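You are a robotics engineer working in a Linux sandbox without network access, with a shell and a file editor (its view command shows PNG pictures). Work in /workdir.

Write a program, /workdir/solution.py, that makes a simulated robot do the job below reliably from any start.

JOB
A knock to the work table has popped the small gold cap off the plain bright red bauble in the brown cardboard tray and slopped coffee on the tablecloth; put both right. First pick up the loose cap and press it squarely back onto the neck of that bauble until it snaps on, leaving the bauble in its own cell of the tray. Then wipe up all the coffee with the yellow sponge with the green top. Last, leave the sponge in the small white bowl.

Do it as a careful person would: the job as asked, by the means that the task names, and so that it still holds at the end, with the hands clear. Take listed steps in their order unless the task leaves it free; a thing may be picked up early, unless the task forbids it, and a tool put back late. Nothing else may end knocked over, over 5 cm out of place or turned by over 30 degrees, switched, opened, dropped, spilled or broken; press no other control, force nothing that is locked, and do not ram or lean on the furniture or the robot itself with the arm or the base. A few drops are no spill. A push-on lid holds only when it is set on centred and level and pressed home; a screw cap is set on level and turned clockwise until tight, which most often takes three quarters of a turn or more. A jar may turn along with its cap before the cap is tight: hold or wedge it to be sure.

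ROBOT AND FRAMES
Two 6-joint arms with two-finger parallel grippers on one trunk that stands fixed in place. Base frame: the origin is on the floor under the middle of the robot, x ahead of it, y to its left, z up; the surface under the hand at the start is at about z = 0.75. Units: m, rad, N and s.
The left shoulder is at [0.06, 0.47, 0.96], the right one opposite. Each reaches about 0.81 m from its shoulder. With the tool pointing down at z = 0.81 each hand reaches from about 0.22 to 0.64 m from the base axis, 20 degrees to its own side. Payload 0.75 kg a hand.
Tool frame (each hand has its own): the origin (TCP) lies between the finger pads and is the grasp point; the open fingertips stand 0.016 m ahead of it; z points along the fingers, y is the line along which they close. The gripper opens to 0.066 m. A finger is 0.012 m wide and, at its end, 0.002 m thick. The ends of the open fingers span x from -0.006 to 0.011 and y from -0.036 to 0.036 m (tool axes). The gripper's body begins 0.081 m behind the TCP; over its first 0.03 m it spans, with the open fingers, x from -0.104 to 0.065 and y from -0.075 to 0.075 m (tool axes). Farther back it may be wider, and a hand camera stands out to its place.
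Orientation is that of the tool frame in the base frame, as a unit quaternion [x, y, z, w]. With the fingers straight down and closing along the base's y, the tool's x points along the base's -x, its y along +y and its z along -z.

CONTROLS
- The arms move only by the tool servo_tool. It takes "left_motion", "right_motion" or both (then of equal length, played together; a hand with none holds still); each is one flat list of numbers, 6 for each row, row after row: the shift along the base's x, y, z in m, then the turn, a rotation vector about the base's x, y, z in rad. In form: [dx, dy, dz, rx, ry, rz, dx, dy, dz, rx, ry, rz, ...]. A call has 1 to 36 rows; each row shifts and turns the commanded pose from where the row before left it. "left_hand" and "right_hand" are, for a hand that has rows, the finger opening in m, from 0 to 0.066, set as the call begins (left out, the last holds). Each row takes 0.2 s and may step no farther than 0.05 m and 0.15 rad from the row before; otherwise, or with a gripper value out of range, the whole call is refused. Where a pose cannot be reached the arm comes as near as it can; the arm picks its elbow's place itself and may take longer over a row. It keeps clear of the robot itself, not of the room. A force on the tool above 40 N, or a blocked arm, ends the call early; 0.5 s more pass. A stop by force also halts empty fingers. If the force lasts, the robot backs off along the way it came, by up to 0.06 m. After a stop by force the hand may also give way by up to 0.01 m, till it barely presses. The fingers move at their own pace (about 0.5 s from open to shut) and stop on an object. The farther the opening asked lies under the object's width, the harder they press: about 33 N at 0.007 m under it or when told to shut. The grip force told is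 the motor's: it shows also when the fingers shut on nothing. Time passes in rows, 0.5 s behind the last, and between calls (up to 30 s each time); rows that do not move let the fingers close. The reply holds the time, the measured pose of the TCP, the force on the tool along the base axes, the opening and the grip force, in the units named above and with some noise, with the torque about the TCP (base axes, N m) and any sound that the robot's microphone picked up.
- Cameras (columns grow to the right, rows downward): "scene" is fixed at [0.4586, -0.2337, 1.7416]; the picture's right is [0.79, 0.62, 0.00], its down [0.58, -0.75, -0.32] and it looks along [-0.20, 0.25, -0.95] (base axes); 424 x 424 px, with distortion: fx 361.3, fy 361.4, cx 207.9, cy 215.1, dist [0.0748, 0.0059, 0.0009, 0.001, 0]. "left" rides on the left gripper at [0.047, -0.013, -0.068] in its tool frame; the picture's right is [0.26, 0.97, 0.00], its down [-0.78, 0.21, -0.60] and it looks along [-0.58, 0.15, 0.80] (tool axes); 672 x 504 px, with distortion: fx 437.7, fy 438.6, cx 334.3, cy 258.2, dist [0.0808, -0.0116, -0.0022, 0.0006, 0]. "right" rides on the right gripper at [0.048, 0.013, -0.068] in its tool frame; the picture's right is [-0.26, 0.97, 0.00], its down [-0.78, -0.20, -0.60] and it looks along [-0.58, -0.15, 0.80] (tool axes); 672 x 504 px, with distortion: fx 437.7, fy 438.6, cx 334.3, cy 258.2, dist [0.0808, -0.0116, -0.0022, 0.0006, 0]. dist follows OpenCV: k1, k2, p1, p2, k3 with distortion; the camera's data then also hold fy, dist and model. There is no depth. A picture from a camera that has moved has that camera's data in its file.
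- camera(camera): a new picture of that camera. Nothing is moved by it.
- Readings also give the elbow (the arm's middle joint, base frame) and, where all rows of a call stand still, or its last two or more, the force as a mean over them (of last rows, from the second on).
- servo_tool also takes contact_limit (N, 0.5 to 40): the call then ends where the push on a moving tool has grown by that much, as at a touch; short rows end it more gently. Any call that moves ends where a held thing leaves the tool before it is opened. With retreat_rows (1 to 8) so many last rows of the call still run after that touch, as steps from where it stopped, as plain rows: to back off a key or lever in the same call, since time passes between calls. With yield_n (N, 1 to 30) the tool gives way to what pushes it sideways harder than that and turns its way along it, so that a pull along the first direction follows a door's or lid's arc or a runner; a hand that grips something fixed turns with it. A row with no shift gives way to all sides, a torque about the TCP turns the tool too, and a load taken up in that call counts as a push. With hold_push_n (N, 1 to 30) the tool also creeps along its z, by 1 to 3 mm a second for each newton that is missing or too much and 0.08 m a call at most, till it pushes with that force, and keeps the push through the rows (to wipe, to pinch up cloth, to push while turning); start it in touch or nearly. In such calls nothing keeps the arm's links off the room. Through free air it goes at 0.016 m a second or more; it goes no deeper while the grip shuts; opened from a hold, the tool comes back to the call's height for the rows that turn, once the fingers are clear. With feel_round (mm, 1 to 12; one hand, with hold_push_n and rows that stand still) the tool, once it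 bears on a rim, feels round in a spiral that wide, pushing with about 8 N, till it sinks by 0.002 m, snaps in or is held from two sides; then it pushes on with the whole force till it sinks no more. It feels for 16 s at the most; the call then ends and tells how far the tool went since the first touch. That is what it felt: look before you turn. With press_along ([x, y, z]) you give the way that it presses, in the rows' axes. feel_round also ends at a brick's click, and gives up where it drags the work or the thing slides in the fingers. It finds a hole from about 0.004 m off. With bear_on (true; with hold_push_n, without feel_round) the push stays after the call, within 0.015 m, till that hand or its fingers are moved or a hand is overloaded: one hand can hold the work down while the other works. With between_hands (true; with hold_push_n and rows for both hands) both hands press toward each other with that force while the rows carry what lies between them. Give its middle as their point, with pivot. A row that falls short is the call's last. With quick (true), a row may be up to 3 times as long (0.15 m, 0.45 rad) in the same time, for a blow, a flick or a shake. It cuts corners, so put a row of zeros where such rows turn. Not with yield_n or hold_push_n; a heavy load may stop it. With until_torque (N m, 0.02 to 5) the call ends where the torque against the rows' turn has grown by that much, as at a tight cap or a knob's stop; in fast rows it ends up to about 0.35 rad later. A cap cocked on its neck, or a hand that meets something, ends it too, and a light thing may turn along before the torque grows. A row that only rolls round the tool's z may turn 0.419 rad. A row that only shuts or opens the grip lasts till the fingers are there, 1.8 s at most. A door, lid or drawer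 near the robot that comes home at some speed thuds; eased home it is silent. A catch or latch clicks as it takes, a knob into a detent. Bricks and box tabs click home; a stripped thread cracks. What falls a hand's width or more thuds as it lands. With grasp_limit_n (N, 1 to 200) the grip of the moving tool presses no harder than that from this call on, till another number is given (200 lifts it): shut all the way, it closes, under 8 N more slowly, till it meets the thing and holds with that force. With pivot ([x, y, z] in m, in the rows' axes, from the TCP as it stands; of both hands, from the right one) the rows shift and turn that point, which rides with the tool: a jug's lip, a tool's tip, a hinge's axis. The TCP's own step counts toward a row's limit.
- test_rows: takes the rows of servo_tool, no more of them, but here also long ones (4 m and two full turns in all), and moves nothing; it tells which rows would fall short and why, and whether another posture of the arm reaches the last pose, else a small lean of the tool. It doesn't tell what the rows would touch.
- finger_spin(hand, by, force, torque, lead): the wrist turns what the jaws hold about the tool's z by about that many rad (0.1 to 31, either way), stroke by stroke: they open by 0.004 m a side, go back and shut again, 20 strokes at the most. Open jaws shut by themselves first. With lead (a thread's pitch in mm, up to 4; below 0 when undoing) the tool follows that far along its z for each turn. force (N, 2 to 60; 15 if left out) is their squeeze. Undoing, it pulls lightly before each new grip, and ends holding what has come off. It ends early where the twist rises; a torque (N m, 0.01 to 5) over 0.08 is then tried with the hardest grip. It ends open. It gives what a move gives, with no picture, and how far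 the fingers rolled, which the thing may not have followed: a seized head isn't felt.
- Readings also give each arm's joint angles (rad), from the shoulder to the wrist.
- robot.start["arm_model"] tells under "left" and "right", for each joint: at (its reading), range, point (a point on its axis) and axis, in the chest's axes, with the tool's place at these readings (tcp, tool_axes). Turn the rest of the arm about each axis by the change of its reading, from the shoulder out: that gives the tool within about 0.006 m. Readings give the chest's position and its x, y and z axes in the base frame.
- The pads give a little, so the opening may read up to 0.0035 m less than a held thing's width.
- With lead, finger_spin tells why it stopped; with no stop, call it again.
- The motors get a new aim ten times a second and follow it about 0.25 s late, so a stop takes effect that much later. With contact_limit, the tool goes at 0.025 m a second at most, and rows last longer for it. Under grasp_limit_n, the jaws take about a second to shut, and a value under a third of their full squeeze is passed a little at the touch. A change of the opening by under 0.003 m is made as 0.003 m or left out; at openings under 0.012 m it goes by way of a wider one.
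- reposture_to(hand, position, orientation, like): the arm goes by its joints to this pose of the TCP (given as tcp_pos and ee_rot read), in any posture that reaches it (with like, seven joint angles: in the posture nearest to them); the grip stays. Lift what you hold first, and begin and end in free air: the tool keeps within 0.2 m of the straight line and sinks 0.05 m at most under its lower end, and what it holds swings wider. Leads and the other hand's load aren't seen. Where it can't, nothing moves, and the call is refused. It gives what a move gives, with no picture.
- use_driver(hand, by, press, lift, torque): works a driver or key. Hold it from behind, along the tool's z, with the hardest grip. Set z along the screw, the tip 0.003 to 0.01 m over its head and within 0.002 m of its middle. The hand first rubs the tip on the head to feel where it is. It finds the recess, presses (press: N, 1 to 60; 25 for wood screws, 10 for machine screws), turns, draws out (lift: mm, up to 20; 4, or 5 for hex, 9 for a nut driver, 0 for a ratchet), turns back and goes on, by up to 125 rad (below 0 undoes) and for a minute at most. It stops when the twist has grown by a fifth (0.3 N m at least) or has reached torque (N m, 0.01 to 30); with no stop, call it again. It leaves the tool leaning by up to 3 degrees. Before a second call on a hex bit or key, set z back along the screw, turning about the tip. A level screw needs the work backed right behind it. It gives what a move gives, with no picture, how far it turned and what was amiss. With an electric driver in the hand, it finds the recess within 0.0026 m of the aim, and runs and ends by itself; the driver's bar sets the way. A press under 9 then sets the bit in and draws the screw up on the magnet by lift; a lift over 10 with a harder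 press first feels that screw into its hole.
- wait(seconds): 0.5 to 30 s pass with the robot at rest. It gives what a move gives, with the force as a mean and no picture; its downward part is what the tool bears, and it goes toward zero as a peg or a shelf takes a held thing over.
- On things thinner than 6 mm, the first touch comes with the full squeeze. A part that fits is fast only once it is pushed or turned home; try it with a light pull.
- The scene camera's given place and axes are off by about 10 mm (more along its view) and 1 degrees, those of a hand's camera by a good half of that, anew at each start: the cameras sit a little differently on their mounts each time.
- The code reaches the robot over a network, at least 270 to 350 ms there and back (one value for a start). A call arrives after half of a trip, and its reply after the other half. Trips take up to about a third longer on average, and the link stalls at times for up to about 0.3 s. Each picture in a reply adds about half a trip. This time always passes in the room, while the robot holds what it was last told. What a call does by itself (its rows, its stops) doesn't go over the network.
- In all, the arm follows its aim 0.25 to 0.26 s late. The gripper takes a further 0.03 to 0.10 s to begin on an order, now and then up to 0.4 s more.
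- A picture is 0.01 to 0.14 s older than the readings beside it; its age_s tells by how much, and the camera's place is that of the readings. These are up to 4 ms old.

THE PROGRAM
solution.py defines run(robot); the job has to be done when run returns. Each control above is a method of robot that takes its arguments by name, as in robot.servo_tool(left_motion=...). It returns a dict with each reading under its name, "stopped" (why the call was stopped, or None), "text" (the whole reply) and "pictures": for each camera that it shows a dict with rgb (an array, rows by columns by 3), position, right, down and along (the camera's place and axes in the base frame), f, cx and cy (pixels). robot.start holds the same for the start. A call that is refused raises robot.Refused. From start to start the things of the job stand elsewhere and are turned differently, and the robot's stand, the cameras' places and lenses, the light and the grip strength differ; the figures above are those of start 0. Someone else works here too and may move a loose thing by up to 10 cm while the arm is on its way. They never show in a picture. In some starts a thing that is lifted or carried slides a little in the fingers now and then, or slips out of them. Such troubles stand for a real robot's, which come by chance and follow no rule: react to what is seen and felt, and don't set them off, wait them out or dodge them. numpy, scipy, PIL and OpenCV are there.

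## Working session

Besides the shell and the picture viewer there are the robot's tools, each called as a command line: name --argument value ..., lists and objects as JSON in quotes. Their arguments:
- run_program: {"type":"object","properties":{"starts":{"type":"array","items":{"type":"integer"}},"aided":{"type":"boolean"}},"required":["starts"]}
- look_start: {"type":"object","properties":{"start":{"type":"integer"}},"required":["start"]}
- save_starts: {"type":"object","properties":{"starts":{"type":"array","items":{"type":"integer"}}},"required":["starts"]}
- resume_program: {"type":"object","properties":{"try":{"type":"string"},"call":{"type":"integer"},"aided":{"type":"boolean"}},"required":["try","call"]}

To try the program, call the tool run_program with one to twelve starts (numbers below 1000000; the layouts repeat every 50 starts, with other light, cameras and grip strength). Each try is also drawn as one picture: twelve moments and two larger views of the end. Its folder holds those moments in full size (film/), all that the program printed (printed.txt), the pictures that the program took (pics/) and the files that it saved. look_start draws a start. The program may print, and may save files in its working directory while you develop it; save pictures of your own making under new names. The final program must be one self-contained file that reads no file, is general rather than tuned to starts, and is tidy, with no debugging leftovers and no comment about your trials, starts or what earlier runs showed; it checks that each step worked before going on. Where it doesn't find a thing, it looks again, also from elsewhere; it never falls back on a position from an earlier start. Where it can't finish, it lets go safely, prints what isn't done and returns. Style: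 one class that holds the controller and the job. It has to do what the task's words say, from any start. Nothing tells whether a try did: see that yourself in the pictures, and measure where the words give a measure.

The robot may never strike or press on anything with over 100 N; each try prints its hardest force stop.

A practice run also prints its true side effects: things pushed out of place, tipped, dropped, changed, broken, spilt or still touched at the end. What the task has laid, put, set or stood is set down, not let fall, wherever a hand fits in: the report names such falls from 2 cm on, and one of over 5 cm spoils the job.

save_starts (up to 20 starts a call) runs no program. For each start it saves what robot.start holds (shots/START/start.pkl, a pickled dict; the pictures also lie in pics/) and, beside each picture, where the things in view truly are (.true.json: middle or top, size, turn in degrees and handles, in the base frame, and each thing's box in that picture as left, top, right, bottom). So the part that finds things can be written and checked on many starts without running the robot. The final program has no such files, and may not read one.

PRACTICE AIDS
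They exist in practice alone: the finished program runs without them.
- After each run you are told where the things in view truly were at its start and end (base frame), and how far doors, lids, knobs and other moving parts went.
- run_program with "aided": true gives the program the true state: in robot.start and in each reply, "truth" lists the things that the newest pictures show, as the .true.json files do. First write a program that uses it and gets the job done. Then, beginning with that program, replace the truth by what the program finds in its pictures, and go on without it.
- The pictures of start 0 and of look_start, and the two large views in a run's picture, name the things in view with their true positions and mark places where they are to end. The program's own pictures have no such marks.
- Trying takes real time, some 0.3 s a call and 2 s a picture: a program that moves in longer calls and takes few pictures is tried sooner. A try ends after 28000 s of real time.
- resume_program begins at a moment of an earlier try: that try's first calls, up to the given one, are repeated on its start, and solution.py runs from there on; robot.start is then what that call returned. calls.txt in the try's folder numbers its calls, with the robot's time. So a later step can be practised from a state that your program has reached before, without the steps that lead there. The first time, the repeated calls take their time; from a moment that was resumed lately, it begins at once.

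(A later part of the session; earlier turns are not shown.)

View /workdir/tmp/a.png

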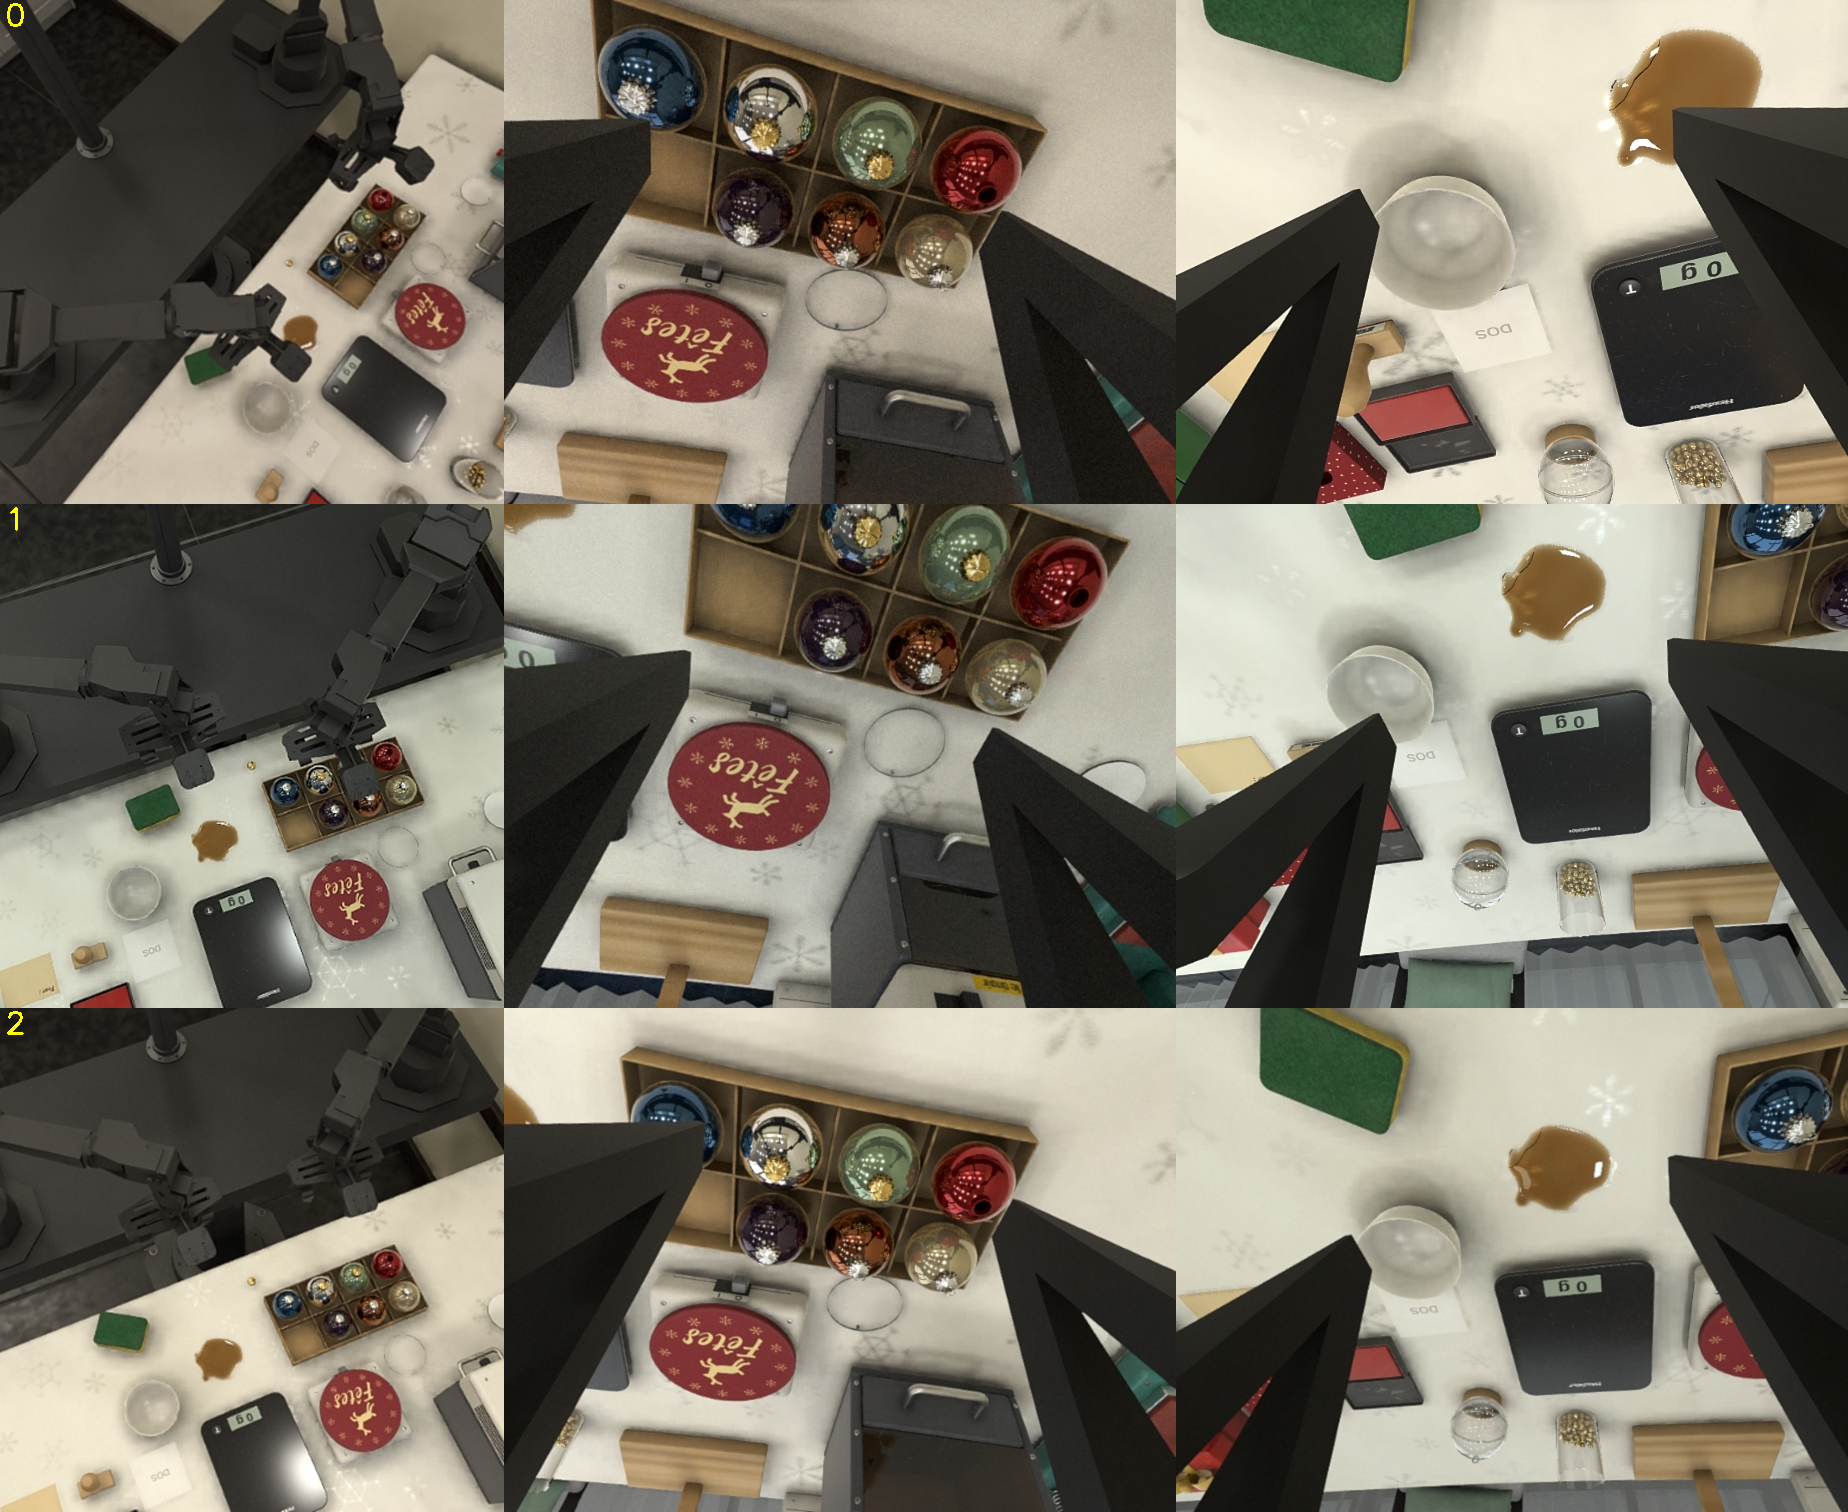

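```bash
cd /workdir; cat > tab.py <<'E'
import json,pickle,numpy as np
for s in range(50):
    t=json.load(open(f'shots/{s}/pics/000_scene.true.json'))['things']
    d=pickle.load(open(f'shots/{s}/start.pkl','rb'))
    o=f'{s:2d} '
    red=[x for x in t if x['name']=='plain bauble'][0]
    caps=[x for x in t if 'cap' in x['name'] and x['centre'][2]<0.8]
    sp=[x for x in t if x['name']=='sponge']
    bw=[x for x in t if 'bowl' in x['name']]
    tr=[x for x in t if 'tray' in x['name']]
    o+=f"red{red['centre']} cap{[(c['centre'],c['tilt']) for c in caps]} sp{[c['centre'] for c in sp]} bw{[c['centre'] for c in bw]} tr{[(c['centre'][:2],c['yaw']) for c in tr]} cam{d['pictures']['scene']['position'].round(2)} f{d['pictures']['scene']['f']}"
    print(o, set(x['name'] for x in t)-{'plain bauble','bauble cap','sponge','weighing bowl','bauble tray','kitchen scale tare button'})
E
python3 tab.py
```

```text
 0 red[0.424, 0.328, 0.786] cap[] sp[[0.34, -0.234, 0.766]] bw[[0.496, -0.226, 0.774]] tr[([0.46, 0.22], -90.0)] cam[ 0.46 -0.23  1.74] f361.3 set()
 1 red[0.324, 0.278, 0.786] cap[] sp[[0.263, -0.196, 0.766]] bw[[0.414, -0.275, 0.774]] tr[([0.36, 0.17], -90.0)] cam[ 0.63 -0.12  2.08] f566.5 {'turntable switch'}
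 2 red[0.424, 0.228, 0.786] cap[([0.34, -0.03, 0.759], 0)] sp[[0.343, -0.307, 0.766]] bw[[0.51, -0.3, 0.774]] tr[([0.46, 0.12], -90.0)] cam[ 0.78 -0.21  2.04] f566.5 set()
 3 red[0.374, 0.278, 0.786] cap[([0.29, 0.02, 0.759], 0)] sp[[0.33, -0.394, 0.766]] bw[[0.463, -0.268, 0.774]] tr[([0.41, 0.17], -90.0)] cam[ 0.49 -0.27  1.75] f351.7 set()
 4 red[0.374, 0.278, 0.786] cap[([0.29, 0.02, 0.759], 0)] sp[[0.301, -0.216, 0.766]] bw[[0.412, -0.337, 0.774]] tr[([0.41, 0.17], -90.0)] cam[0.26 0.1  1.8 ] f355.9 set()
 5 red[0.374, 0.278, 0.786] cap[([0.29, 0.02, 0.759], 0)] sp[[0.294, -0.358, 0.766]] bw[[0.45, -0.312, 0.774]] tr[([0.41, 0.17], -90.0)] cam[ 0.32 -0.08  1.79] f353.2 set()
 6 red[0.374, 0.328, 0.786] cap[([0.29, 0.07, 0.759], 0)] sp[[0.39, -0.302, 0.766]] bw[[0.439, -0.182, 0.774]] tr[([0.41, 0.22], -90.0)] cam[ 0.36 -0.04  2.14] f531.7 set()
 7 red[0.374, 0.278, 0.786] cap[([0.29, 0.02, 0.759], 0)] sp[[0.289, -0.24, 0.766]] bw[[0.442, -0.296, 0.774]] tr[([0.41, 0.17], -90.0)] cam[ 0.56 -0.18  1.74] f400.7 set()
 8 red[0.374, 0.228, 0.786] cap[([0.29, -0.03, 0.759], 0)] sp[[0.313, -0.273, 0.766]] bw[[0.442, -0.324, 0.774]] tr[] cam[0.09 0.2  1.74] f456.0 set()
 9 red[0.374, 0.328, 0.786] cap[] sp[[0.297, -0.223, 0.766]] bw[[0.456, -0.22, 0.774]] tr[([0.41, 0.22], -90.0)] cam[0.27 0.28 1.77] f450.8 set()
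10 red[0.374, 0.328, 0.786] cap[([0.29, 0.07, 0.759], 0)] sp[[0.285, -0.135, 0.766]] bw[[0.439, -0.304, 0.774]] tr[([0.41, 0.22], -90.0)] cam[ 0.03 -0.03  1.8 ] f370.8 set()
11 red[0.374, 0.228, 0.786] cap[([0.29, -0.03, 0.759], 0)] sp[[0.299, -0.252, 0.766]] bw[[0.442, -0.356, 0.774]] tr[([0.41, 0.12], -90.0)] cam[0.02 0.21 2.11] f566.5 set()
12 red[0.374, 0.328, 0.786] cap[([0.29, 0.07, 0.759], 0)] sp[[0.274, -0.134, 0.766]] bw[[0.448, -0.259, 0.774]] tr[] cam[-0.17 -0.19  2.06] f566.5 set()
13 red[0.374, 0.228, 0.786] cap[([0.29, -0.03, 0.759], 0)] sp[[0.293, -0.303, 0.766]] bw[[0.468, -0.308, 0.774]] tr[([0.41, 0.12], -90.0)] cam[0.53 0.06 2.12] f540.3 set()
14 red[0.424, 0.278, 0.786] cap[] sp[[0.356, -0.217, 0.766]] bw[[0.499, -0.301, 0.774]] tr[([0.46, 0.17], -90.0)] cam[0.47 0.11 1.78] f366.7 set()
15 red[0.374, 0.278, 0.786] cap[] sp[[0.276, -0.133, 0.766]] bw[[0.433, -0.282, 0.774]] tr[([0.41, 0.17], -90.0)] cam[0.33 0.11 1.78] f433.8 {'turntable switch'}
16 red[0.374, 0.278, 0.786] cap[] sp[[0.275, -0.125, 0.766]] bw[[0.44, -0.264, 0.774]] tr[([0.41, 0.17], -90.0)] cam[-0.03 -0.08  1.74] f394.8 set()
17 red[0.374, 0.278, 0.786] cap[([0.29, 0.02, 0.759], 0)] sp[[0.305, -0.235, 0.766]] bw[[0.46, -0.25, 0.774]] tr[([0.41, 0.17], -90.0)] cam[0.14 0.22 2.11] f566.5 set()
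18 red[0.374, 0.278, 0.786] cap[([0.29, 0.02, 0.759], 0)] sp[[0.337, -0.294, 0.766]] bw[[0.463, -0.26, 0.774]] tr[([0.41, 0.17], -90.0)] cam[ 0.49 -0.04  1.75] f397.2 set()
19 red[0.324, 0.278, 0.786] cap[([0.24, 0.02, 0.759], 0)] sp[[0.253, -0.242, 0.766]] bw[[0.394, -0.295, 0.774]] tr[([0.36, 0.17], -90.0)] cam[-0.    0.11  1.77] f415.5 set()
20 red[0.324, 0.278, 0.786] cap[] sp[[0.277, -0.347, 0.766]] bw[[0.41, -0.25, 0.774]] tr[([0.36, 0.17], -90.0)] cam[-0.08  0.11  1.71] f399.1 set()
21 red[0.324, 0.278, 0.786] cap[] sp[[0.253, -0.23, 0.766]] bw[[0.395, -0.259, 0.774]] tr[([0.36, 0.17], -90.0)] cam[0.   0.16 1.74] f401.5 {'turntable switch'}
22 red[0.374, 0.278, 0.786] cap[([0.29, 0.02, 0.759], 0)] sp[[0.269, -0.203, 0.766]] bw[[0.445, -0.252, 0.774]] tr[([0.41, 0.17], -90.0)] cam[0.23 0.25 1.75] f449.4 set()
23 red[0.424, 0.278, 0.786] cap[([0.34, 0.02, 0.759], 0)] sp[[0.366, -0.323, 0.766]] bw[[0.51, -0.263, 0.774]] tr[] cam[ 0.56 -0.15  1.74] f370.6 {'rubber stamp', 'transfer sheet'}
24 red[0.374, 0.278, 0.786] cap[] sp[[0.273, -0.188, 0.766]] bw[[0.44, -0.345, 0.774]] tr[([0.41, 0.17], -90.0)] cam[0.33 0.23 2.14] f566.5 {'turntable switch'}
25 red[0.424, 0.328, 0.786] cap[([0.34, 0.07, 0.759], 0)] sp[[0.334, -0.227, 0.766]] bw[[0.472, -0.325, 0.774]] tr[([0.46, 0.22], -90.0)] cam[ 0.53 -0.12  1.8 ] f391.9 set()
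26 red[0.374, 0.278, 0.786] cap[([0.29, 0.02, 0.759], 0)] sp[[0.339, -0.309, 0.766]] bw[[0.441, -0.372, 0.774]] tr[([0.41, 0.17], -90.0)] cam[ 0.51 -0.16  1.79] f385.6 set()
27 red[0.374, 0.228, 0.786] cap[] sp[[0.357, -0.318, 0.766]] bw[[0.46, -0.3, 0.774]] tr[([0.41, 0.12], -90.0)] cam[ 0.02 -0.15  1.74] f382.0 set()
28 red[0.374, 0.328, 0.786] cap[] sp[[0.272, -0.285, 0.766]] bw[[0.406, -0.265, 0.774]] tr[([0.41, 0.22], -90.0)] cam[-0.02  0.04  1.76] f376.9 set()
29 red[0.424, 0.328, 0.786] cap[([0.34, 0.07, 0.759], 0)] sp[[0.335, -0.302, 0.766]] bw[[0.487, -0.306, 0.774]] tr[([0.46, 0.22], -90.0)] cam[ 0.69 -0.15  2.12] f540.1 set()
30 red[0.374, 0.278, 0.786] cap[([0.29, 0.02, 0.759], 0)] sp[[0.263, -0.237, 0.766]] bw[[0.459, -0.277, 0.774]] tr[([0.41, 0.17], -90.0)] cam[ 0.46 -0.08  1.79] f365.3 set()
31 red[0.374, 0.278, 0.786] cap[([0.29, 0.02, 0.759], 0)] sp[[0.297, -0.286, 0.766]] bw[[0.456, -0.283, 0.774]] tr[([0.41, 0.17], -90.0)] cam[ 0.39 -0.1   2.14] f566.5 set()
32 red[0.374, 0.278, 0.786] cap[([0.29, 0.02, 0.759], 0)] sp[[0.273, -0.125, 0.766]] bw[[0.442, -0.259, 0.774]] tr[([0.41, 0.17], -90.0)] cam[0.19 0.16 2.13] f566.5 set()
33 red[0.374, 0.328, 0.786] cap[] sp[[0.317, -0.2, 0.766]] bw[[0.474, -0.233, 0.774]] tr[([0.41, 0.22], -90.0)] cam[0.45 0.12 2.14] f559.2 set()
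34 red[0.374, 0.278, 0.786] cap[([0.29, 0.02, 0.759], 0)] sp[[0.284, -0.365, 0.766]] bw[[0.459, -0.317, 0.774]] tr[([0.41, 0.17], -90.0)] cam[ 0.42 -0.16  2.14] f530.7 set()
35 red[0.374, 0.278, 0.786] cap[([0.29, 0.02, 0.759], 0)] sp[[0.331, -0.382, 0.766]] bw[[0.473, -0.296, 0.774]] tr[([0.41, 0.17], -90.0)] cam[ 0.61 -0.02  1.74] f351.9 set()
36 red[0.324, 0.278, 0.786] cap[([0.24, 0.02, 0.759], 0)] sp[[0.254, -0.352, 0.766]] bw[[0.393, -0.268, 0.774]] tr[([0.36, 0.17], -90.0)] cam[ 0.41 -0.03  2.12] f539.2 {'turntable switch'}
37 red[0.324, 0.278, 0.786] cap[] sp[[0.28, -0.212, 0.766]] bw[[0.316, -0.322, 0.774]] tr[([0.36, 0.17], -90.0)] cam[-0.18 -0.23  2.07] f549.4 set()
38 red[0.374, 0.278, 0.786] cap[([0.29, 0.02, 0.759], 0)] sp[[0.3, -0.349, 0.766]] bw[[0.442, -0.301, 0.774]] tr[] cam[0.62 0.15 2.07] f517.4 {'rubber stamp', 'kitchen scale', 'transfer sheet'}
39 red[0.374, 0.278, 0.786] cap[([0.29, 0.02, 0.759], 0)] sp[[0.277, -0.375, 0.766]] bw[[0.437, -0.38, 0.774]] tr[([0.41, 0.17], -90.0)] cam[ 0.44 -0.06  2.19] f558.7 set()
40 red[0.324, 0.328, 0.786] cap[([0.24, 0.07, 0.759], 0)] sp[[0.329, -0.324, 0.766]] bw[[0.367, -0.184, 0.774]] tr[] cam[ 0.02 -0.15  1.78] f365.3 set()
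41 red[0.424, 0.278, 0.786] cap[([0.34, 0.02, 0.759], 0)] sp[[0.332, -0.201, 0.766]] bw[[0.489, -0.249, 0.774]] tr[([0.46, 0.17], -90.0)] cam[ 0.75 -0.19  2.03] f566.5 set()
42 red[0.424, 0.328, 0.786] cap[([0.34, 0.07, 0.759], 0)] sp[[0.323, -0.081, 0.766]] bw[[0.445, -0.225, 0.774]] tr[([0.46, 0.22], -90.0)] cam[0.26 0.17 2.13] f566.5 set()
43 red[0.424, 0.328, 0.786] cap[([0.34, 0.07, 0.759], 0)] sp[[0.375, -0.331, 0.766]] bw[[0.496, -0.267, 0.774]] tr[([0.46, 0.22], -90.0)] cam[ 0.63 -0.    1.73] f337.1 set()
44 red[0.374, 0.328, 0.786] cap[([0.29, 0.07, 0.759], 0)] sp[[0.344, -0.318, 0.766]] bw[[0.415, -0.193, 0.774]] tr[] cam[-0.    0.02  1.75] f365.5 {'rubber stamp', 'kitchen scale', 'transfer sheet'}
45 red[0.424, 0.328, 0.786] cap[] sp[[0.373, -0.165, 0.766]] bw[[0.514, -0.217, 0.774]] tr[([0.46, 0.22], -90.0)] cam[0.58 0.21 1.74] f476.9 set()
46 red[0.424, 0.278, 0.786] cap[([0.34, 0.02, 0.759], 0)] sp[[0.338, -0.362, 0.766]] bw[[0.501, -0.271, 0.774]] tr[([0.46, 0.17], -90.0)] cam[0.59 0.05 1.73] f342.4 set()
47 red[0.374, 0.328, 0.786] cap[([0.29, 0.07, 0.759], 0)] sp[[0.384, -0.337, 0.766]] bw[[0.393, -0.198, 0.774]] tr[] cam[ 0.48 -0.07  1.78] f391.4 set()
48 red[0.374, 0.278, 0.786] cap[([0.29, 0.02, 0.759], 0)] sp[[0.316, -0.219, 0.766]] bw[[0.388, -0.353, 0.774]] tr[([0.41, 0.17], -90.0)] cam[ 0.53 -0.24  2.12] f516.5 set()
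49 red[0.374, 0.328, 0.786] cap[([0.29, 0.07, 0.759], 0)] sp[[0.281, -0.154, 0.766]] bw[[0.366, -0.292, 0.774]] tr[] cam[0.09 0.27 1.75] f417.8 set()
```

```bash
cd /workdir; cat > sheet2.py <<'E'
import sys,cv2,numpy as np
def grid(ims,n,out):
    while len(ims)%n: ims.append(np.zeros_like(ims[0]))
    cv2.imwrite(out,np.vstack([np.hstack(ims[i:i+n]) for i in range(0,len(ims),n)]))
if __name__=='__main__':
    ims=[]
    for s in range(int(sys.argv[2]),int(sys.argv[3])):
        im=cv2.imread(f'shots/{s}/pics/000_scene.png'); im=cv2.resize(im,(424,424)); cv2.putText(im,str(s),(5,25),0,1,(0,255,255),2); ims.append(im)
    grid(ims,4,sys.argv[1])
E
python3 sheet2.py tmp/a.png 3 15; python3 -c "
import pickle
for s in range(50):
    d=pickle.load(open(f'shots/{s}/start.pkl','rb'))
    print(s,d['left_tcp_pos'],d['right_tcp_pos'],d['left_ee_rot'],[ (c,p['rgb'].shape[:2],p['f']) for c,p in d['pictures'].items()], d['chest position'])
" | head -14
```

```text
0 [0.361, 0.2117, 1.0118] [0.3894, -0.1521, 0.9694] [0.0, 1.0, 0.004, -0.004] [('scene', (424, 424), 361.3), ('right', (504, 672), 437.7), ('left', (504, 672), 437.7)] [-0.0001, -0.0001, 0.9599]
1 [0.3373, 0.1091, 1.045] [0.2659, -0.1144, 1.0819] [0.0, 1.0, 0.005, -0.004] [('scene', (424, 424), 566.5), ('right', (504, 672), 437.7), ('left', (504, 672), 437.7)] [-0.0, 0.0001, 0.9599]
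2 [0.331, 0.127, 1.0164] [0.3175, -0.1561, 1.0592] [0.001, 1.0, 0.005, -0.003] [('scene', (424, 424), 566.5), ('right', (504, 672), 437.7), ('left', (504, 672), 437.7)] [-0.0002, -0.0001, 0.96]
3 [0.2801, 0.0746, 1.06] [0.3157, -0.162, 1.0851] [0.001, 1.0, 0.005, -0.002] [('scene', (424, 424), 351.7), ('right', (504, 672), 437.7), ('left', (504, 672), 437.7)] [0.0, -0.0, 0.9602]
4 [0.3345, 0.1179, 1.04] [0.3331, -0.1207, 0.9962] [0.001, 1.0, 0.004, -0.004] [('scene', (424, 424), 355.9), ('right', (504, 672), 437.7), ('left', (504, 672), 437.7)] [0.0001, 0.0, 0.9602]
5 [0.2753, 0.0929, 1.0844] [0.2675, -0.1129, 1.0686] [0.0, 1.0, 0.005, -0.003] [('scene', (424, 424), 353.2), ('right', (504, 672), 437.7), ('left', (504, 672), 437.7)] [0.0002, -0.0001, 0.9599]
6 [0.3232, 0.1461, 1.0318] [0.344, -0.0841, 0.9896] [0.0, 1.0, 0.004, -0.003] [('scene', (424, 424), 531.7), ('right', (504, 672), 437.7), ('left', (504, 672), 437.7)] [0.0003, 0.0, 0.9601]
7 [0.2718, 0.103, 1.0811] [0.3341, -0.1167, 0.9918] [0.0, 1.0, 0.004, -0.003] [('scene', (424, 424), 400.7), ('right', (504, 672), 437.7), ('left', (504, 672), 437.7)] [0.0002, 0.0001, 0.96]
8 [0.2731, 0.098, 1.0563] [0.3699, -0.1956, 1.0034] [0.0, 1.0, 0.006, -0.004] [('scene', (424, 424), 456.0), ('right', (504, 672), 437.7), ('left', (504, 672), 437.7)] [-0.0001, 0.0002, 0.9601]
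9 [0.3701, 0.1957, 1.0369] [0.3277, -0.1322, 1.023] [0.001, 1.0, 0.004, -0.004] [('scene', (424, 424), 450.8), ('right', (504, 672), 437.7), ('left', (504, 672), 437.7)] [-0.0002, -0.0001, 0.9601]
10 [0.3773, 0.1818, 1.0163] [0.3467, -0.0699, 0.9687] [0.001, 1.0, 0.004, -0.004] [('scene', (424, 424), 370.8), ('right', (504, 672), 437.7), ('left', (504, 672), 437.7)] [0.0001, 0.0001, 0.96]
11 [0.3451, 0.0785, 0.9691] [0.4155, -0.275, 1.0479] [0.001, 1.0, 0.005, -0.004] [('scene', (424, 424), 566.5), ('right', (504, 672), 437.7), ('left', (504, 672), 437.7)] [0.0, 0.0002, 0.96]
12 [0.3531, 0.2243, 1.0776] [0.3456, -0.0739, 0.9693] [0.001, 1.0, 0.003, -0.004] [('scene', (424, 424), 566.5), ('right', (504, 672), 437.7), ('left', (504, 672), 437.7)] [-0.0, -0.0, 0.96]
13 [0.3426, 0.089, 0.9698] [0.3108, -0.1705, 1.0882] [0.001, 1.0, 0.004, -0.004] [('scene', (424, 424), 540.3), ('right', (504, 672), 437.7), ('left', (504, 672), 437.7)] [0.0001, 0.0, 0.9599]Exception ignored on flushing sys.stdout:
BrokenPipeError: [Errno 32] Broken pipe
```

View /workdir/tmp/a.png

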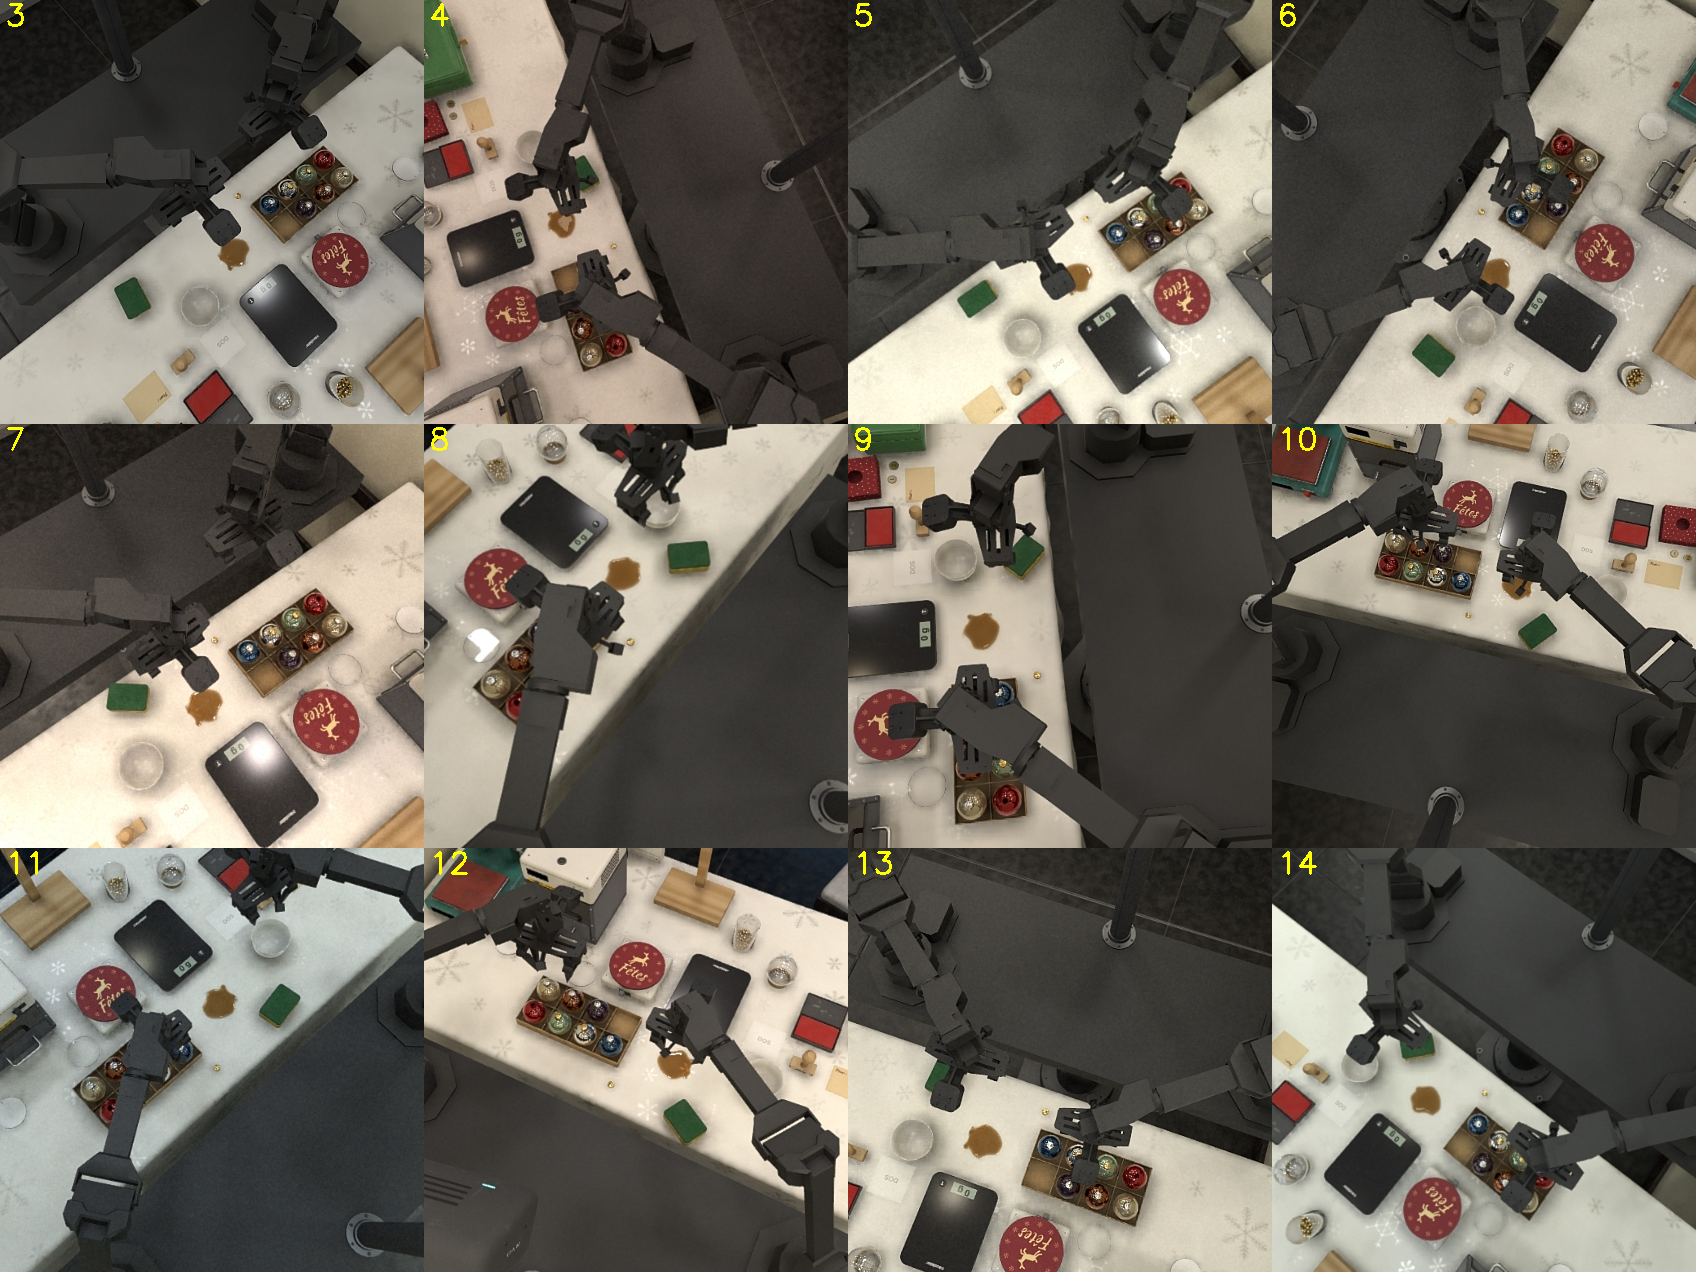

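```bash
cd /workdir
cat > base.py <<'E'
import numpy as np, pickle, time
from scipy.spatial.transform import Rotation as Rot
DOWN=Rot.from_quat([0,1,0,0])
class B:
    def __init__(s,robot):
        s.r=robot; s.st=robot.start; s.log=[]; s.truth=robot.start.get('truth')
    def upd(s,rep,tag=''):
        s.st={**s.st,**rep}
        if rep.get('truth'): s.truth=rep['truth']
        s.log.append((tag,rep)); return rep
    def pos(s,h): return np.array(s.st[h+'_tcp_pos'])
    def rot(s,h): return Rot.from_quat(s.st[h+'_ee_rot'])
    def rows(s,d,rv,step=0.03,hold=0,n=None):
        n=n or max(1,int(np.ceil(max(np.linalg.norm(d)/step,np.linalg.norm(rv)/0.12))))
        return [float(x) for x in list(np.r_[d,rv]/n)*n]+[0.]*6*hold
    def show(s,h,tag=''):
        print(tag,'t',s.st['time_s'],'p',s.pos(h),'rot',np.degrees((s.rot(h)*DOWN.inv()).as_rotvec()).round(1),'F',s.st[h+'_force'],'w',s.st[h+'_grip_width'],s.st[h+'_grip_force'],'stop',s.st.get('stopped'))
    def shift(s,h,d,rv=(0,0,0),step=0.03,hold=0,n=None,**k):
        rep=s.upd(s.r.servo_tool(**{h+'_motion':s.rows(np.array(d,float),np.array(rv,float),step,hold,n)},**k),'shift')
        s.show(h,f'shift {np.round(d,4)}'); return rep
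    def go(s,h,p,R=DOWN,**k):
        return s.shift(h,np.array(p)-s.pos(h),(R*s.rot(h).inv()).as_rotvec(),**k)
    def pic(s,c,tag=''):
        rep=s.upd(s.r.camera(camera=c),tag); return rep['pictures'][c]
    def save(s):
        pickle.dump(s.log,open('log.pkl','wb'))
E
cat base.py > solution.py; cat >> solution.py <<'E'
def run(robot):
    b=B(robot)
    T=robot.start['truth']; print(type(T), str(T)[:300])
    red=np.array([0.374,0.278,0.786]); cap=np.array([0.29,0.02,0.759])
    rep=b.go('right',[0.25,-0.5,1.05]); print(rep['text']); print(rep.keys(), rep['pictures'].keys())
    b.go('left',[0.25,0.5,1.05])
    b.pic('scene')
    b.shift('left',[0,0,0]); b.shift('left',[0,0,0]); b.shift('left',[0,0,0],hold=3)
    b.go('left',red+[-0.03,0,0.20]); b.pic('left')
    b.go('left',red+[0,0,0.10]); b.go('left',red+[0,0,0.10]);b.pic('left')
    b.go('left',red+[0,0,0.07]); b.pic('left')
    b.go('left',red+[0,0,0.15])
    b.go('left',cap+[0,0,0.18]);b.pic('left')
    b.go('left',cap+[0,0,0.10]);b.pic('left')
    b.go('left',cap+[0,0,0.05]);b.pic('left')
    for i in range(5): b.shift('left',[0.001,0,0])
    for i in range(5): b.shift('left',[0,0.001,0])
    for i in range(5): b.shift('left',[0,0,0.001])
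    b.shift('left',[0,0,0],hold=3,left_hand=0.03);b.pic('left')
    b.shift('left',[0,0,0],hold=3,left_hand=0.0);b.pic('left')
    b.save()
E
```

```text
(no output)
```

run_program --starts '[3]' --aided true

```text
start 3: the program ran to its end; ended at 48 s after 39 calls; force stops 0; side effects: sponge was laid on the spill, not wiped over it; picture: runs/004_start3/film.png
truly, at the start (base frame, m): plain bauble middle [0.374, 0.278, 0.786], turned -90.0 degrees; sponge middle [0.33, -0.394, 0.766]; weighing bowl middle [0.463, -0.268, 0.774], turned -166.0 degrees; bauble cap middle [0.374, 0.062, 0.823], turned -90.0 degrees; bauble cap middle [0.374, 0.134, 0.823], turned -90.0 degrees; bauble cap middle [0.374, 0.206, 0.823], turned -90.0 degrees; plain bauble middle [0.374, 0.062, 0.786], turned -90.0 degrees; plain bauble middle [0.374, 0.134, 0.786], turned -90.0 degrees; bauble cap middle [0.446, 0.134, 0.823], turned -90.0 degrees; bauble cap middle [0.29, 0.02, 0.759], turned -90.0 degrees; plain bauble middle [0.374, 0.206, 0.786], turned -90.0 degrees; bauble cap middle [0.446, 0.206, 0.823], turned -90.0 degrees; plain bauble middle [0.446, 0.134, 0.786], turned -90.0 degrees; bauble tray middle [0.41, 0.17, 0.764], turned -90.0 degrees; plain bauble middle [0.446, 0.206, 0.786], turned -90.0 degrees; bauble cap middle [0.446, 0.278, 0.823], turned -90.0 degrees
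truly, at the end (base frame, m): plain bauble middle [0.374, 0.278, 0.786], turned -90.0 degrees; sponge middle [0.33, -0.394, 0.766]; weighing bowl middle [0.463, -0.268, 0.774], turned -166.0 degrees; bauble cap middle [0.29, 0.02, 0.759], turned -90.0 degrees; plain bauble middle [0.374, 0.062, 0.786], turned -90.0 degrees; plain bauble middle [0.374, 0.134, 0.786], turned -90.0 degrees; bauble cap middle [0.374, 0.134, 0.823], turned -90.0 degrees; plain bauble middle [0.446, 0.134, 0.786], turned -90.0 degrees; bauble cap middle [0.446, 0.134, 0.823], turned -90.0 degrees; bauble tray middle [0.41, 0.17, 0.764], turned -90.0 degrees; plain bauble middle [0.374, 0.206, 0.786], turned -90.0 degrees; bauble cap middle [0.374, 0.206, 0.823], turned -90.0 degrees; plain bauble middle [0.446, 0.206, 0.786], turned -90.0 degrees; bauble cap middle [0.446, 0.206, 0.823], turned -90.0 degrees; turntable switch middle [0.528, 0.107, 0.767], slid to 0.0 (shut 0.0, open 0.014); plain bauble middle [0.446, 0.278, 0.786], turned -90.0 degrees
truly, parts that move: turntable switch slides from 0 (shut) to 14 (open) mm: 0 at the start, 0 to 0 on the way, 0 at the end
4] w 0.066 0.1 stop None
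shift [-0.001  -0.0001  0.0784] t 20.5 p [0.371  0.2803 0.918 ] rot [1.1 1.8 0.1] F [-0.2, -0.7, -7.9] w 0.066 0.1 stop None
shift [-0.081  -0.2603  0.021 ] t 23.3 p [0.2906 0.0219 0.9482] rot [-0.9 -1.3 -0.3] F [-8.3, 17.4, -3.7] w 0.066 0.1 stop None
shift [-0.0006 -0.0019 -0.0892] t 25.2 p [0.291  0.0176 0.8658] rot [ 0.  -0.3 -0.1] F [0.8, -4.1, 5.3] w 0.066 0.0 stop None
shift [-0.001   0.0024 -0.0568] t 26.9 p [0.2897 0.0206 0.8087] rot [0.1 0.1 0.3] F [1.0, -3.4, 4.9] w 0.066 0.0 stop None
shift [0.001 0.    0.   ] t 28.5 p [0.2895 0.0215 0.8053] rot [0.3 0.2 0.3] F [-3.8, 7.7, 3.1] w 0.066 0.2 stop None
shift [0.001 0.    0.   ] t 29.6 p [0.2902 0.0217 0.8041] rot [0.3 0.2 0.3] F [-7.6, 12.9, 1.2] w 0.066 0.0 stop None
shift [0.001 0.    0.   ] t 30.6 p [0.2907 0.0218 0.8041] rot [0.5 0.2 0.3] F [-6.2, 10.4, 1.8] w 0.066 0.1 stop None
shift [0.001 0.    0.   ] t 31.7 p [0.2925 0.0216 0.8037] rot [0.5 0.2 0.3] F [-8.8, 15.6, 1.7] w 0.066 0.1 stop None
shift [0.001 0.    0.   ] t 32.7 p [0.2932 0.0217 0.803 ] rot [0.5 0.2 0.3] F [-8.6, 16.1, 1.9] w 0.066 0.0 stop None
shift [0.    0.001 0.   ] t 33.7 p [0.2941 0.022  0.8031] rot [0.5 0.2 0.3] F [-3.4, 5.0, 1.7] w 0.066 0.1 stop None
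shift [0.    0.001 0.   ] t 34.7 p [0.2947 0.0224 0.803 ] rot [0.5 0.2 0.3] F [1.8, -5.6, 3.4] w 0.066 0.0 stop None
shift [0.    0.001 0.   ] t 35.8 p [0.2941 0.0237 0.8021] rot [0.6 0.3 0.5] F [2.9, -7.1, 1.6] w 0.066 0.0 stop None
shift [0.    0.001 0.   ] t 36.8 p [0.2939 0.0242 0.8015] rot [0.7 0.5 0.3] F [3.3, -8.3, 2.4] w 0.066 0.1 stop None
shift [0.    0.001 0.   ] t 37.9 p [0.2937 0.0259 0.7997] rot [0.9 0.3 0.5] F [3.0, -9.5, 1.1] w 0.066 0.0 stop None
shift [0.    0.    0.001] t 38.9 p [0.2937 0.0265 0.7993] rot [0.9 0.5 0.5] F [4.7, -9.2, 1.1] w 0.066 0.0 stop None
shift [0.    0.    0.001] t 39.9 p [0.2937 0.0266 0.7992] rot [1.  0.5 0.5] F [0.3, -2.0, -1.6] w 0.066 0.1 stop None
shift [0.    0.    0.001] t 41.0 p [0.2942 0.027  0.7992] rot [1.  0.5 0.5] F [2.3, -5.0, -1.7] w 0.066 0.0 stop None
shift [0.    0.    0.001] t 42.1 p [0.2942 0.0273 0.7993] rot [1.  0.5 0.5] F [5.4, -9.1, -3.1] w 0.066 0.1 stop None
shift [0.    0.    0.001] t 43.1 p [0.2941 0.0276 0.7993] rot [1.  0.5 0.5] F [4.0, -8.6, -2.3] w 0.066 0.1 stop None
shift [0 0 0] t 45.0 p [0.2937 0.0283 0.799 ] rot [1.1 0.6 0.3] F [1.2, -2.3, -3.5] w 0.03 0.1 stop None
shift [0 0 0] t 47.3 p [0.2934 0.0287 0.7992] rot [1.3 0.7 0.3] F [0.2, -0.9, -2.0] w 0.0 21.9 stop None
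```

```bash
cd /workdir; ls -R runs/004_start3 | head -80; head -c 5000 runs/004_start3/printed.txt; head -20 runs/004_start3/calls.txt | cut -c1-250
```

```text
runs/004_start3:
calls.txt
film
film.png
log.pkl
pics
printed.txt
solution.py

runs/004_start3/film:
00_0s.png
01_7s.png
02_7s.png
03_14s.png
04_20s.png
05_26s.png
06_26s.png
07_31s.png
08_36s.png
09_41s.png
10_47s.png
11_48s.png

runs/004_start3/pics:
000_left.json
000_left.png
000_right.json
000_right.png
000_scene.json
000_scene.png
004_scene.json
004_scene.png
010_left.json
010_left.png
013_left.json
013_left.png
015_left.json
015_left.png
019_left.json
019_left.png
021_left.json
021_left.png
024_left.json
024_left.png
044_left.json
044_left.png
047_left.json
047_left.png
<class 'list'> [{'name': 'plain bauble', 'centre': [0.374, 0.278, 0.786], 'size': [0.06, 0.06, 0.065], 'yaw': -90.0, 'tilt': 0, 'foot_top_z': [0.754, 0.819]}, {'name': 'sponge', 'centre': [0.33, -0.394, 0.766], 'corners': [[0.379, -0.372, 0.753], [0.291, -0.357, 0.753], [0.281, -0.416, 0.767], [0.369, -0.431, 0.77
shift [-0.0657 -0.338  -0.0351] t 3.1 p [ 0.2483 -0.5008  1.0556] rot [0.7 0.5 0.2] F [10.0, 0.7, 8.0] w 0.066 0.0 stop None
time_s: 3.1
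left_tcp_pos: [0.2799, 0.0746, 1.06]
left_ee_rot: [0.001, 1.0, 0.005, -0.003]
left_force: [-1.0, 2.4, -1.9]
left_ft_torque: [-0.2, -0.18, -0.02]
left_grip_width: 0.066
left_grip_force: 0.0
left_joint angles: [1.063, 0.344, 0.0, 1.103, 0.002, 1.707, 1.061]
left_elbow: [0.1359, 0.3331, 1.222]
right_tcp_pos: [0.2483, -0.5008, 1.0556]
right_ee_rot: [-0.002, 1.0, 0.006, -0.004]
right_force: [10.0, 0.7, 8.0]
right_ft_torque: [-0.06, 0.38, -0.04]
right_grip_width: 0.066
right_grip_force: 0.0
right_joint angles: [-0.173, -0.555, 0.0, 2.096, 0.01, 1.609, -0.176]
right_elbow: [-0.0459, -0.4519, 1.2461]
right joints allow a turn about the tool's z of: [3.142, -2.793]
chest position: [0.0, -0.0, 0.9602]
chest axes: [[1.0, 0.0, 0.0], [0.0, 1.0, 0.0], [0.0, 0.0, 1.0]]
dict_keys(['stopped', 'text', 'time_s', 'left_tcp_pos', 'left_ee_rot', 'left_force', 'left_ft_torque', 'left_grip_width', 'left_grip_force', 'left_joint angles', 'left_elbow', 'right_tcp_pos', 'right_ee_rot', 'right_force', 'right_ft_torque', 'right_grip_width', 'right_grip_force', 'right_joint angles', 'right_elbow', "right joints allow a turn about the tool's z of", 'chest position', 'chest axes', 'truth', 'pictures']) dict_keys([])
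shift [-0.0299  0.4254 -0.01  ] t 7.0 p [0.2519 0.501  1.0564] rot [-0.9  0.2  0.1] F [8.9, 0.9, 3.9] w 0.066 0.0 stop None
shift [0 0 0] t 8.5 p [0.2513 0.501  1.0563] rot [-1.1  0.2  0.2] F [8.9, 0.1, 4.8] w 0.066 0.0 stop None
shift [0 0 0] t 9.6 p [0.2512 0.501  1.0562] rot [-1.1  0.2  0.2] F [7.4, 0.2, 4.7] w 0.066 0.0 stop None
shift [0 0 0] t 11.2 p [0.2511 0.501  1.056 ] rot [-1.1  0.2  0.2] F [6.8, -0.4, 3.4] w 0.066 0.0 stop None
shift [ 0.0929 -0.223  -0.07  ] t 13.9 p [0.3396 0.2808 0.9845] rot [0.2 0.1 0. ] F [-9.1, 6.7, -1.9] w 0.066 0.1 stop None
shift [ 0.0344 -0.0028 -0.0985] t 16.1 p [0.3751 0.2755 0.8902] rot [-0.1 -0.5  0.1] F [0.2, -1.7, 4.8] w 0.066 0.0 stop None
shift [-0.0011  0.0025 -0.0042] t 17.1 p [0.3747 0.2781 0.8858] rot [ 0.1 -0.2 -0.3] F [0.7, -1.7, 6.5] w 0.066 0.1 stop None
shift [-0.0007 -0.0001 -0.0298] t 18.6 p [0.375  0.2781 0.8576] rot [ 0.  -0.3  0.1] F [2.5, -0.5, 5.4] w 0.066 0.1 stop None
shift [-0.001  -0.0001  0.0784] t 20.5 p [0.371  0.2803 0.918 ] rot [1.1 1.8 0.1] F [-0.2, -0.7, -7.9] w 0.066 0.1 stop None
shift [-0.081  -0.2603  0.021 ] t 23.3 p [0.2906 0.0219 0.9482] rot [-0.9 -1.3 -0.3] F [-8.3, 17.4, -3.7] w 0.066 0.1 stop None
shift [-0.0006 -0.0019 -0.0892] t 25.2 p [0.291  0.0176 0.8658] rot [ 0.  -0.3 -0.1] F [0.8, -4.1, 5.3] w 0.066 0.0 stop None
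shift [-0.001   0.0024 -0.0568] t 26.9 p [0.2897 0.0206 0.8087] rot [0.1 0.1 0.3] F [1.0, -3.4, 4.9] w 0.066 0.0 stop None
shift [0.001 0.    0.   ] t 28.5 p [0.2895 0.0215 0.8053] rot [0.3 0.2 0.3] F [-3.8, 7.7, 3.1] w 0.066 0.2 stop None
shift [0.001 0.    0.   ] t 29.6 p [0.2902 0.0217 0.8041] rot [0.3 0.2 0.3] F [-7.6, 12.9, 1.2] w 0.066 0.0 stop None
shift [0.001 0.    0.   ] t 30.6 p [0.2907 0.0218 0.8041] rot [0.5 0.2 0.3] F [-6.2, 10.4, 1.8] w 0.066 0.1 stop None
shift [0.001 0.    0.   ] t 31.7 p [0.2925 0.0216 0.8037] rot [0.5 0.2 0.3] F [-8.8, 15.6, 1.7] w 0.066 0.1 stop None
shift [0.001 0.    0.   ] t 32.7 p [0.2932 0.0217 0.803 ] rot [0.5 0.2 0.3] F [-8.6, 16.1, 1.9] w 0.066 0.0 stop None
shift [0.    0.001 0.   ] t 33.7 p [0.2941 0.022  0.8031] rot [0.5 0.2 0.3] F [-3.4, 5.0, 1.7] w 0.066 0.1 stop None
shift [0.    0.001 0.   ] t 34.7 p [0.2947 0.0224 0.803 ] rot [0.5 0.2 0.3] F [1.8, -5.6, 3.4] w 0.066 0.0 stop None
shift [0.    0.001 0.   ] t 35.8 p [0.2941 0.0237 0.8021] rot [0.6 0.3 0.5] F [2.9, -7.1, 1.6] w 0.066 0.0 stop None
shift [0.    0.001 0.   ] t 36.8 p [0.2939 0.0242 0.8015] rot [0.7 0.5 0.3] F [3.3, -8.3, 2.4] w 0.066 0.1 stop None
shift [0.    0.001 0.   ] t 37.9 p [0.2937 0.0259 0.7997] rot [0.9 0.3 0.5] F [3.0, -9.5, 1.1] w 0.066 0.0 stop None
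shift [0.    0.    0.001] t 38.9 p [0.2937 0.0265 0.7993] rot [0.9 0.5 0.5] F [4.7, -9.2, 1.1] w 0.066 0.0 stop None
shift [0.    0.    0.001] t 39.9 p [0.2937 0.0266 0.7992] rot [1.  0.5 0.5] F [0.3, -2.0, -1.6] w 0.066 0.1 stop None
shift [0.    0.    0.001] t 41.0 p [0.2942 0.027  0.7992] rot [1.  0.5 0.5] F [2.3, -5.0, -1.7] w 0.066 0.0 stop None
shift [0.    0.    0.001] t 42.1 p [0.2942 0.0273 0.7993] rot [1.  0.5 0.5] F [5.4, -9.1, -3.1] w 0.066 0.1 stop None
shift [0.    0.    0.001] t 43.1 p [0.2941 0.0276 0.7993] rot [1.  0.5 0.5] F [4.0, -8.6, -2.3] w 0.066 0.1 stop None
shift [0 0 0] t 45.0 p [0.2937 0.0283 0.799 ] rot [1.1 0.6 0.3] F [1.2, -2.3, -3.5] w 0.03 0.1 stop None
shift [0 0 0] t 47.3 p [0.21 3.1 s servo_tool
2 7.0 s servo_tool
3 7.3 s camera
4 8.5 s servo_tool
5 9.6 s servo_tool
6 11.2 s servo_tool
7 13.9 s servo_tool
8 14.3 s camera
9 16.1 s servo_tool
10 17.1 s servo_tool
11 17.4 s camera
12 18.6 s servo_tool
13 18.9 s camera
14 20.5 s servo_tool
15 23.3 s servo_tool
16 23.6 s camera
17 25.2 s servo_tool
18 25.5 s camera
19 26.9 s servo_tool
20 27.3 s camera
```

```bash
cd /workdir; cat > mont.py <<'E'
import sys,cv2,numpy as np,os
def mont(files,out,n=3,size=None):
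    ims=[]
    for f in files:
        im=cv2.imread(f) if isinstance(f,str) else f
        if size is None: size=(im.shape[1],im.shape[0])
        k=min(size[0]/im.shape[1],size[1]/im.shape[0]); im=cv2.resize(im,None,fx=k,fy=k,interpolation=cv2.INTER_AREA if k<1 else cv2.INTER_CUBIC)
        c=np.zeros((size[1],size[0],3),np.uint8); c[:im.shape[0],:im.shape[1]]=im[:size[1],:size[0]]
        if isinstance(f,str): cv2.putText(c,os.path.basename(f)[:-4],(5,18),0,0.6,(0,255,255),2)
        ims.append(c)
    while len(ims)%n: ims.append(np.zeros_like(ims[0]))
    cv2.imwrite(out,np.vstack([np.hstack(ims[i:i+n]) for i in range(0,len(ims),n)]))
if __name__=='__main__':
    w,h=map(int,sys.argv[3].split('x'))
    mont(sys.argv[4:],sys.argv[1],int(sys.argv[2]),(w,h))
E
cd runs/004_start3/pics; python3 /workdir/mont.py /workdir/tmp/a.png 3 672x504 004_scene.png 01*left.png 02*left.png 04*left.png
```

```text
(no output)
```

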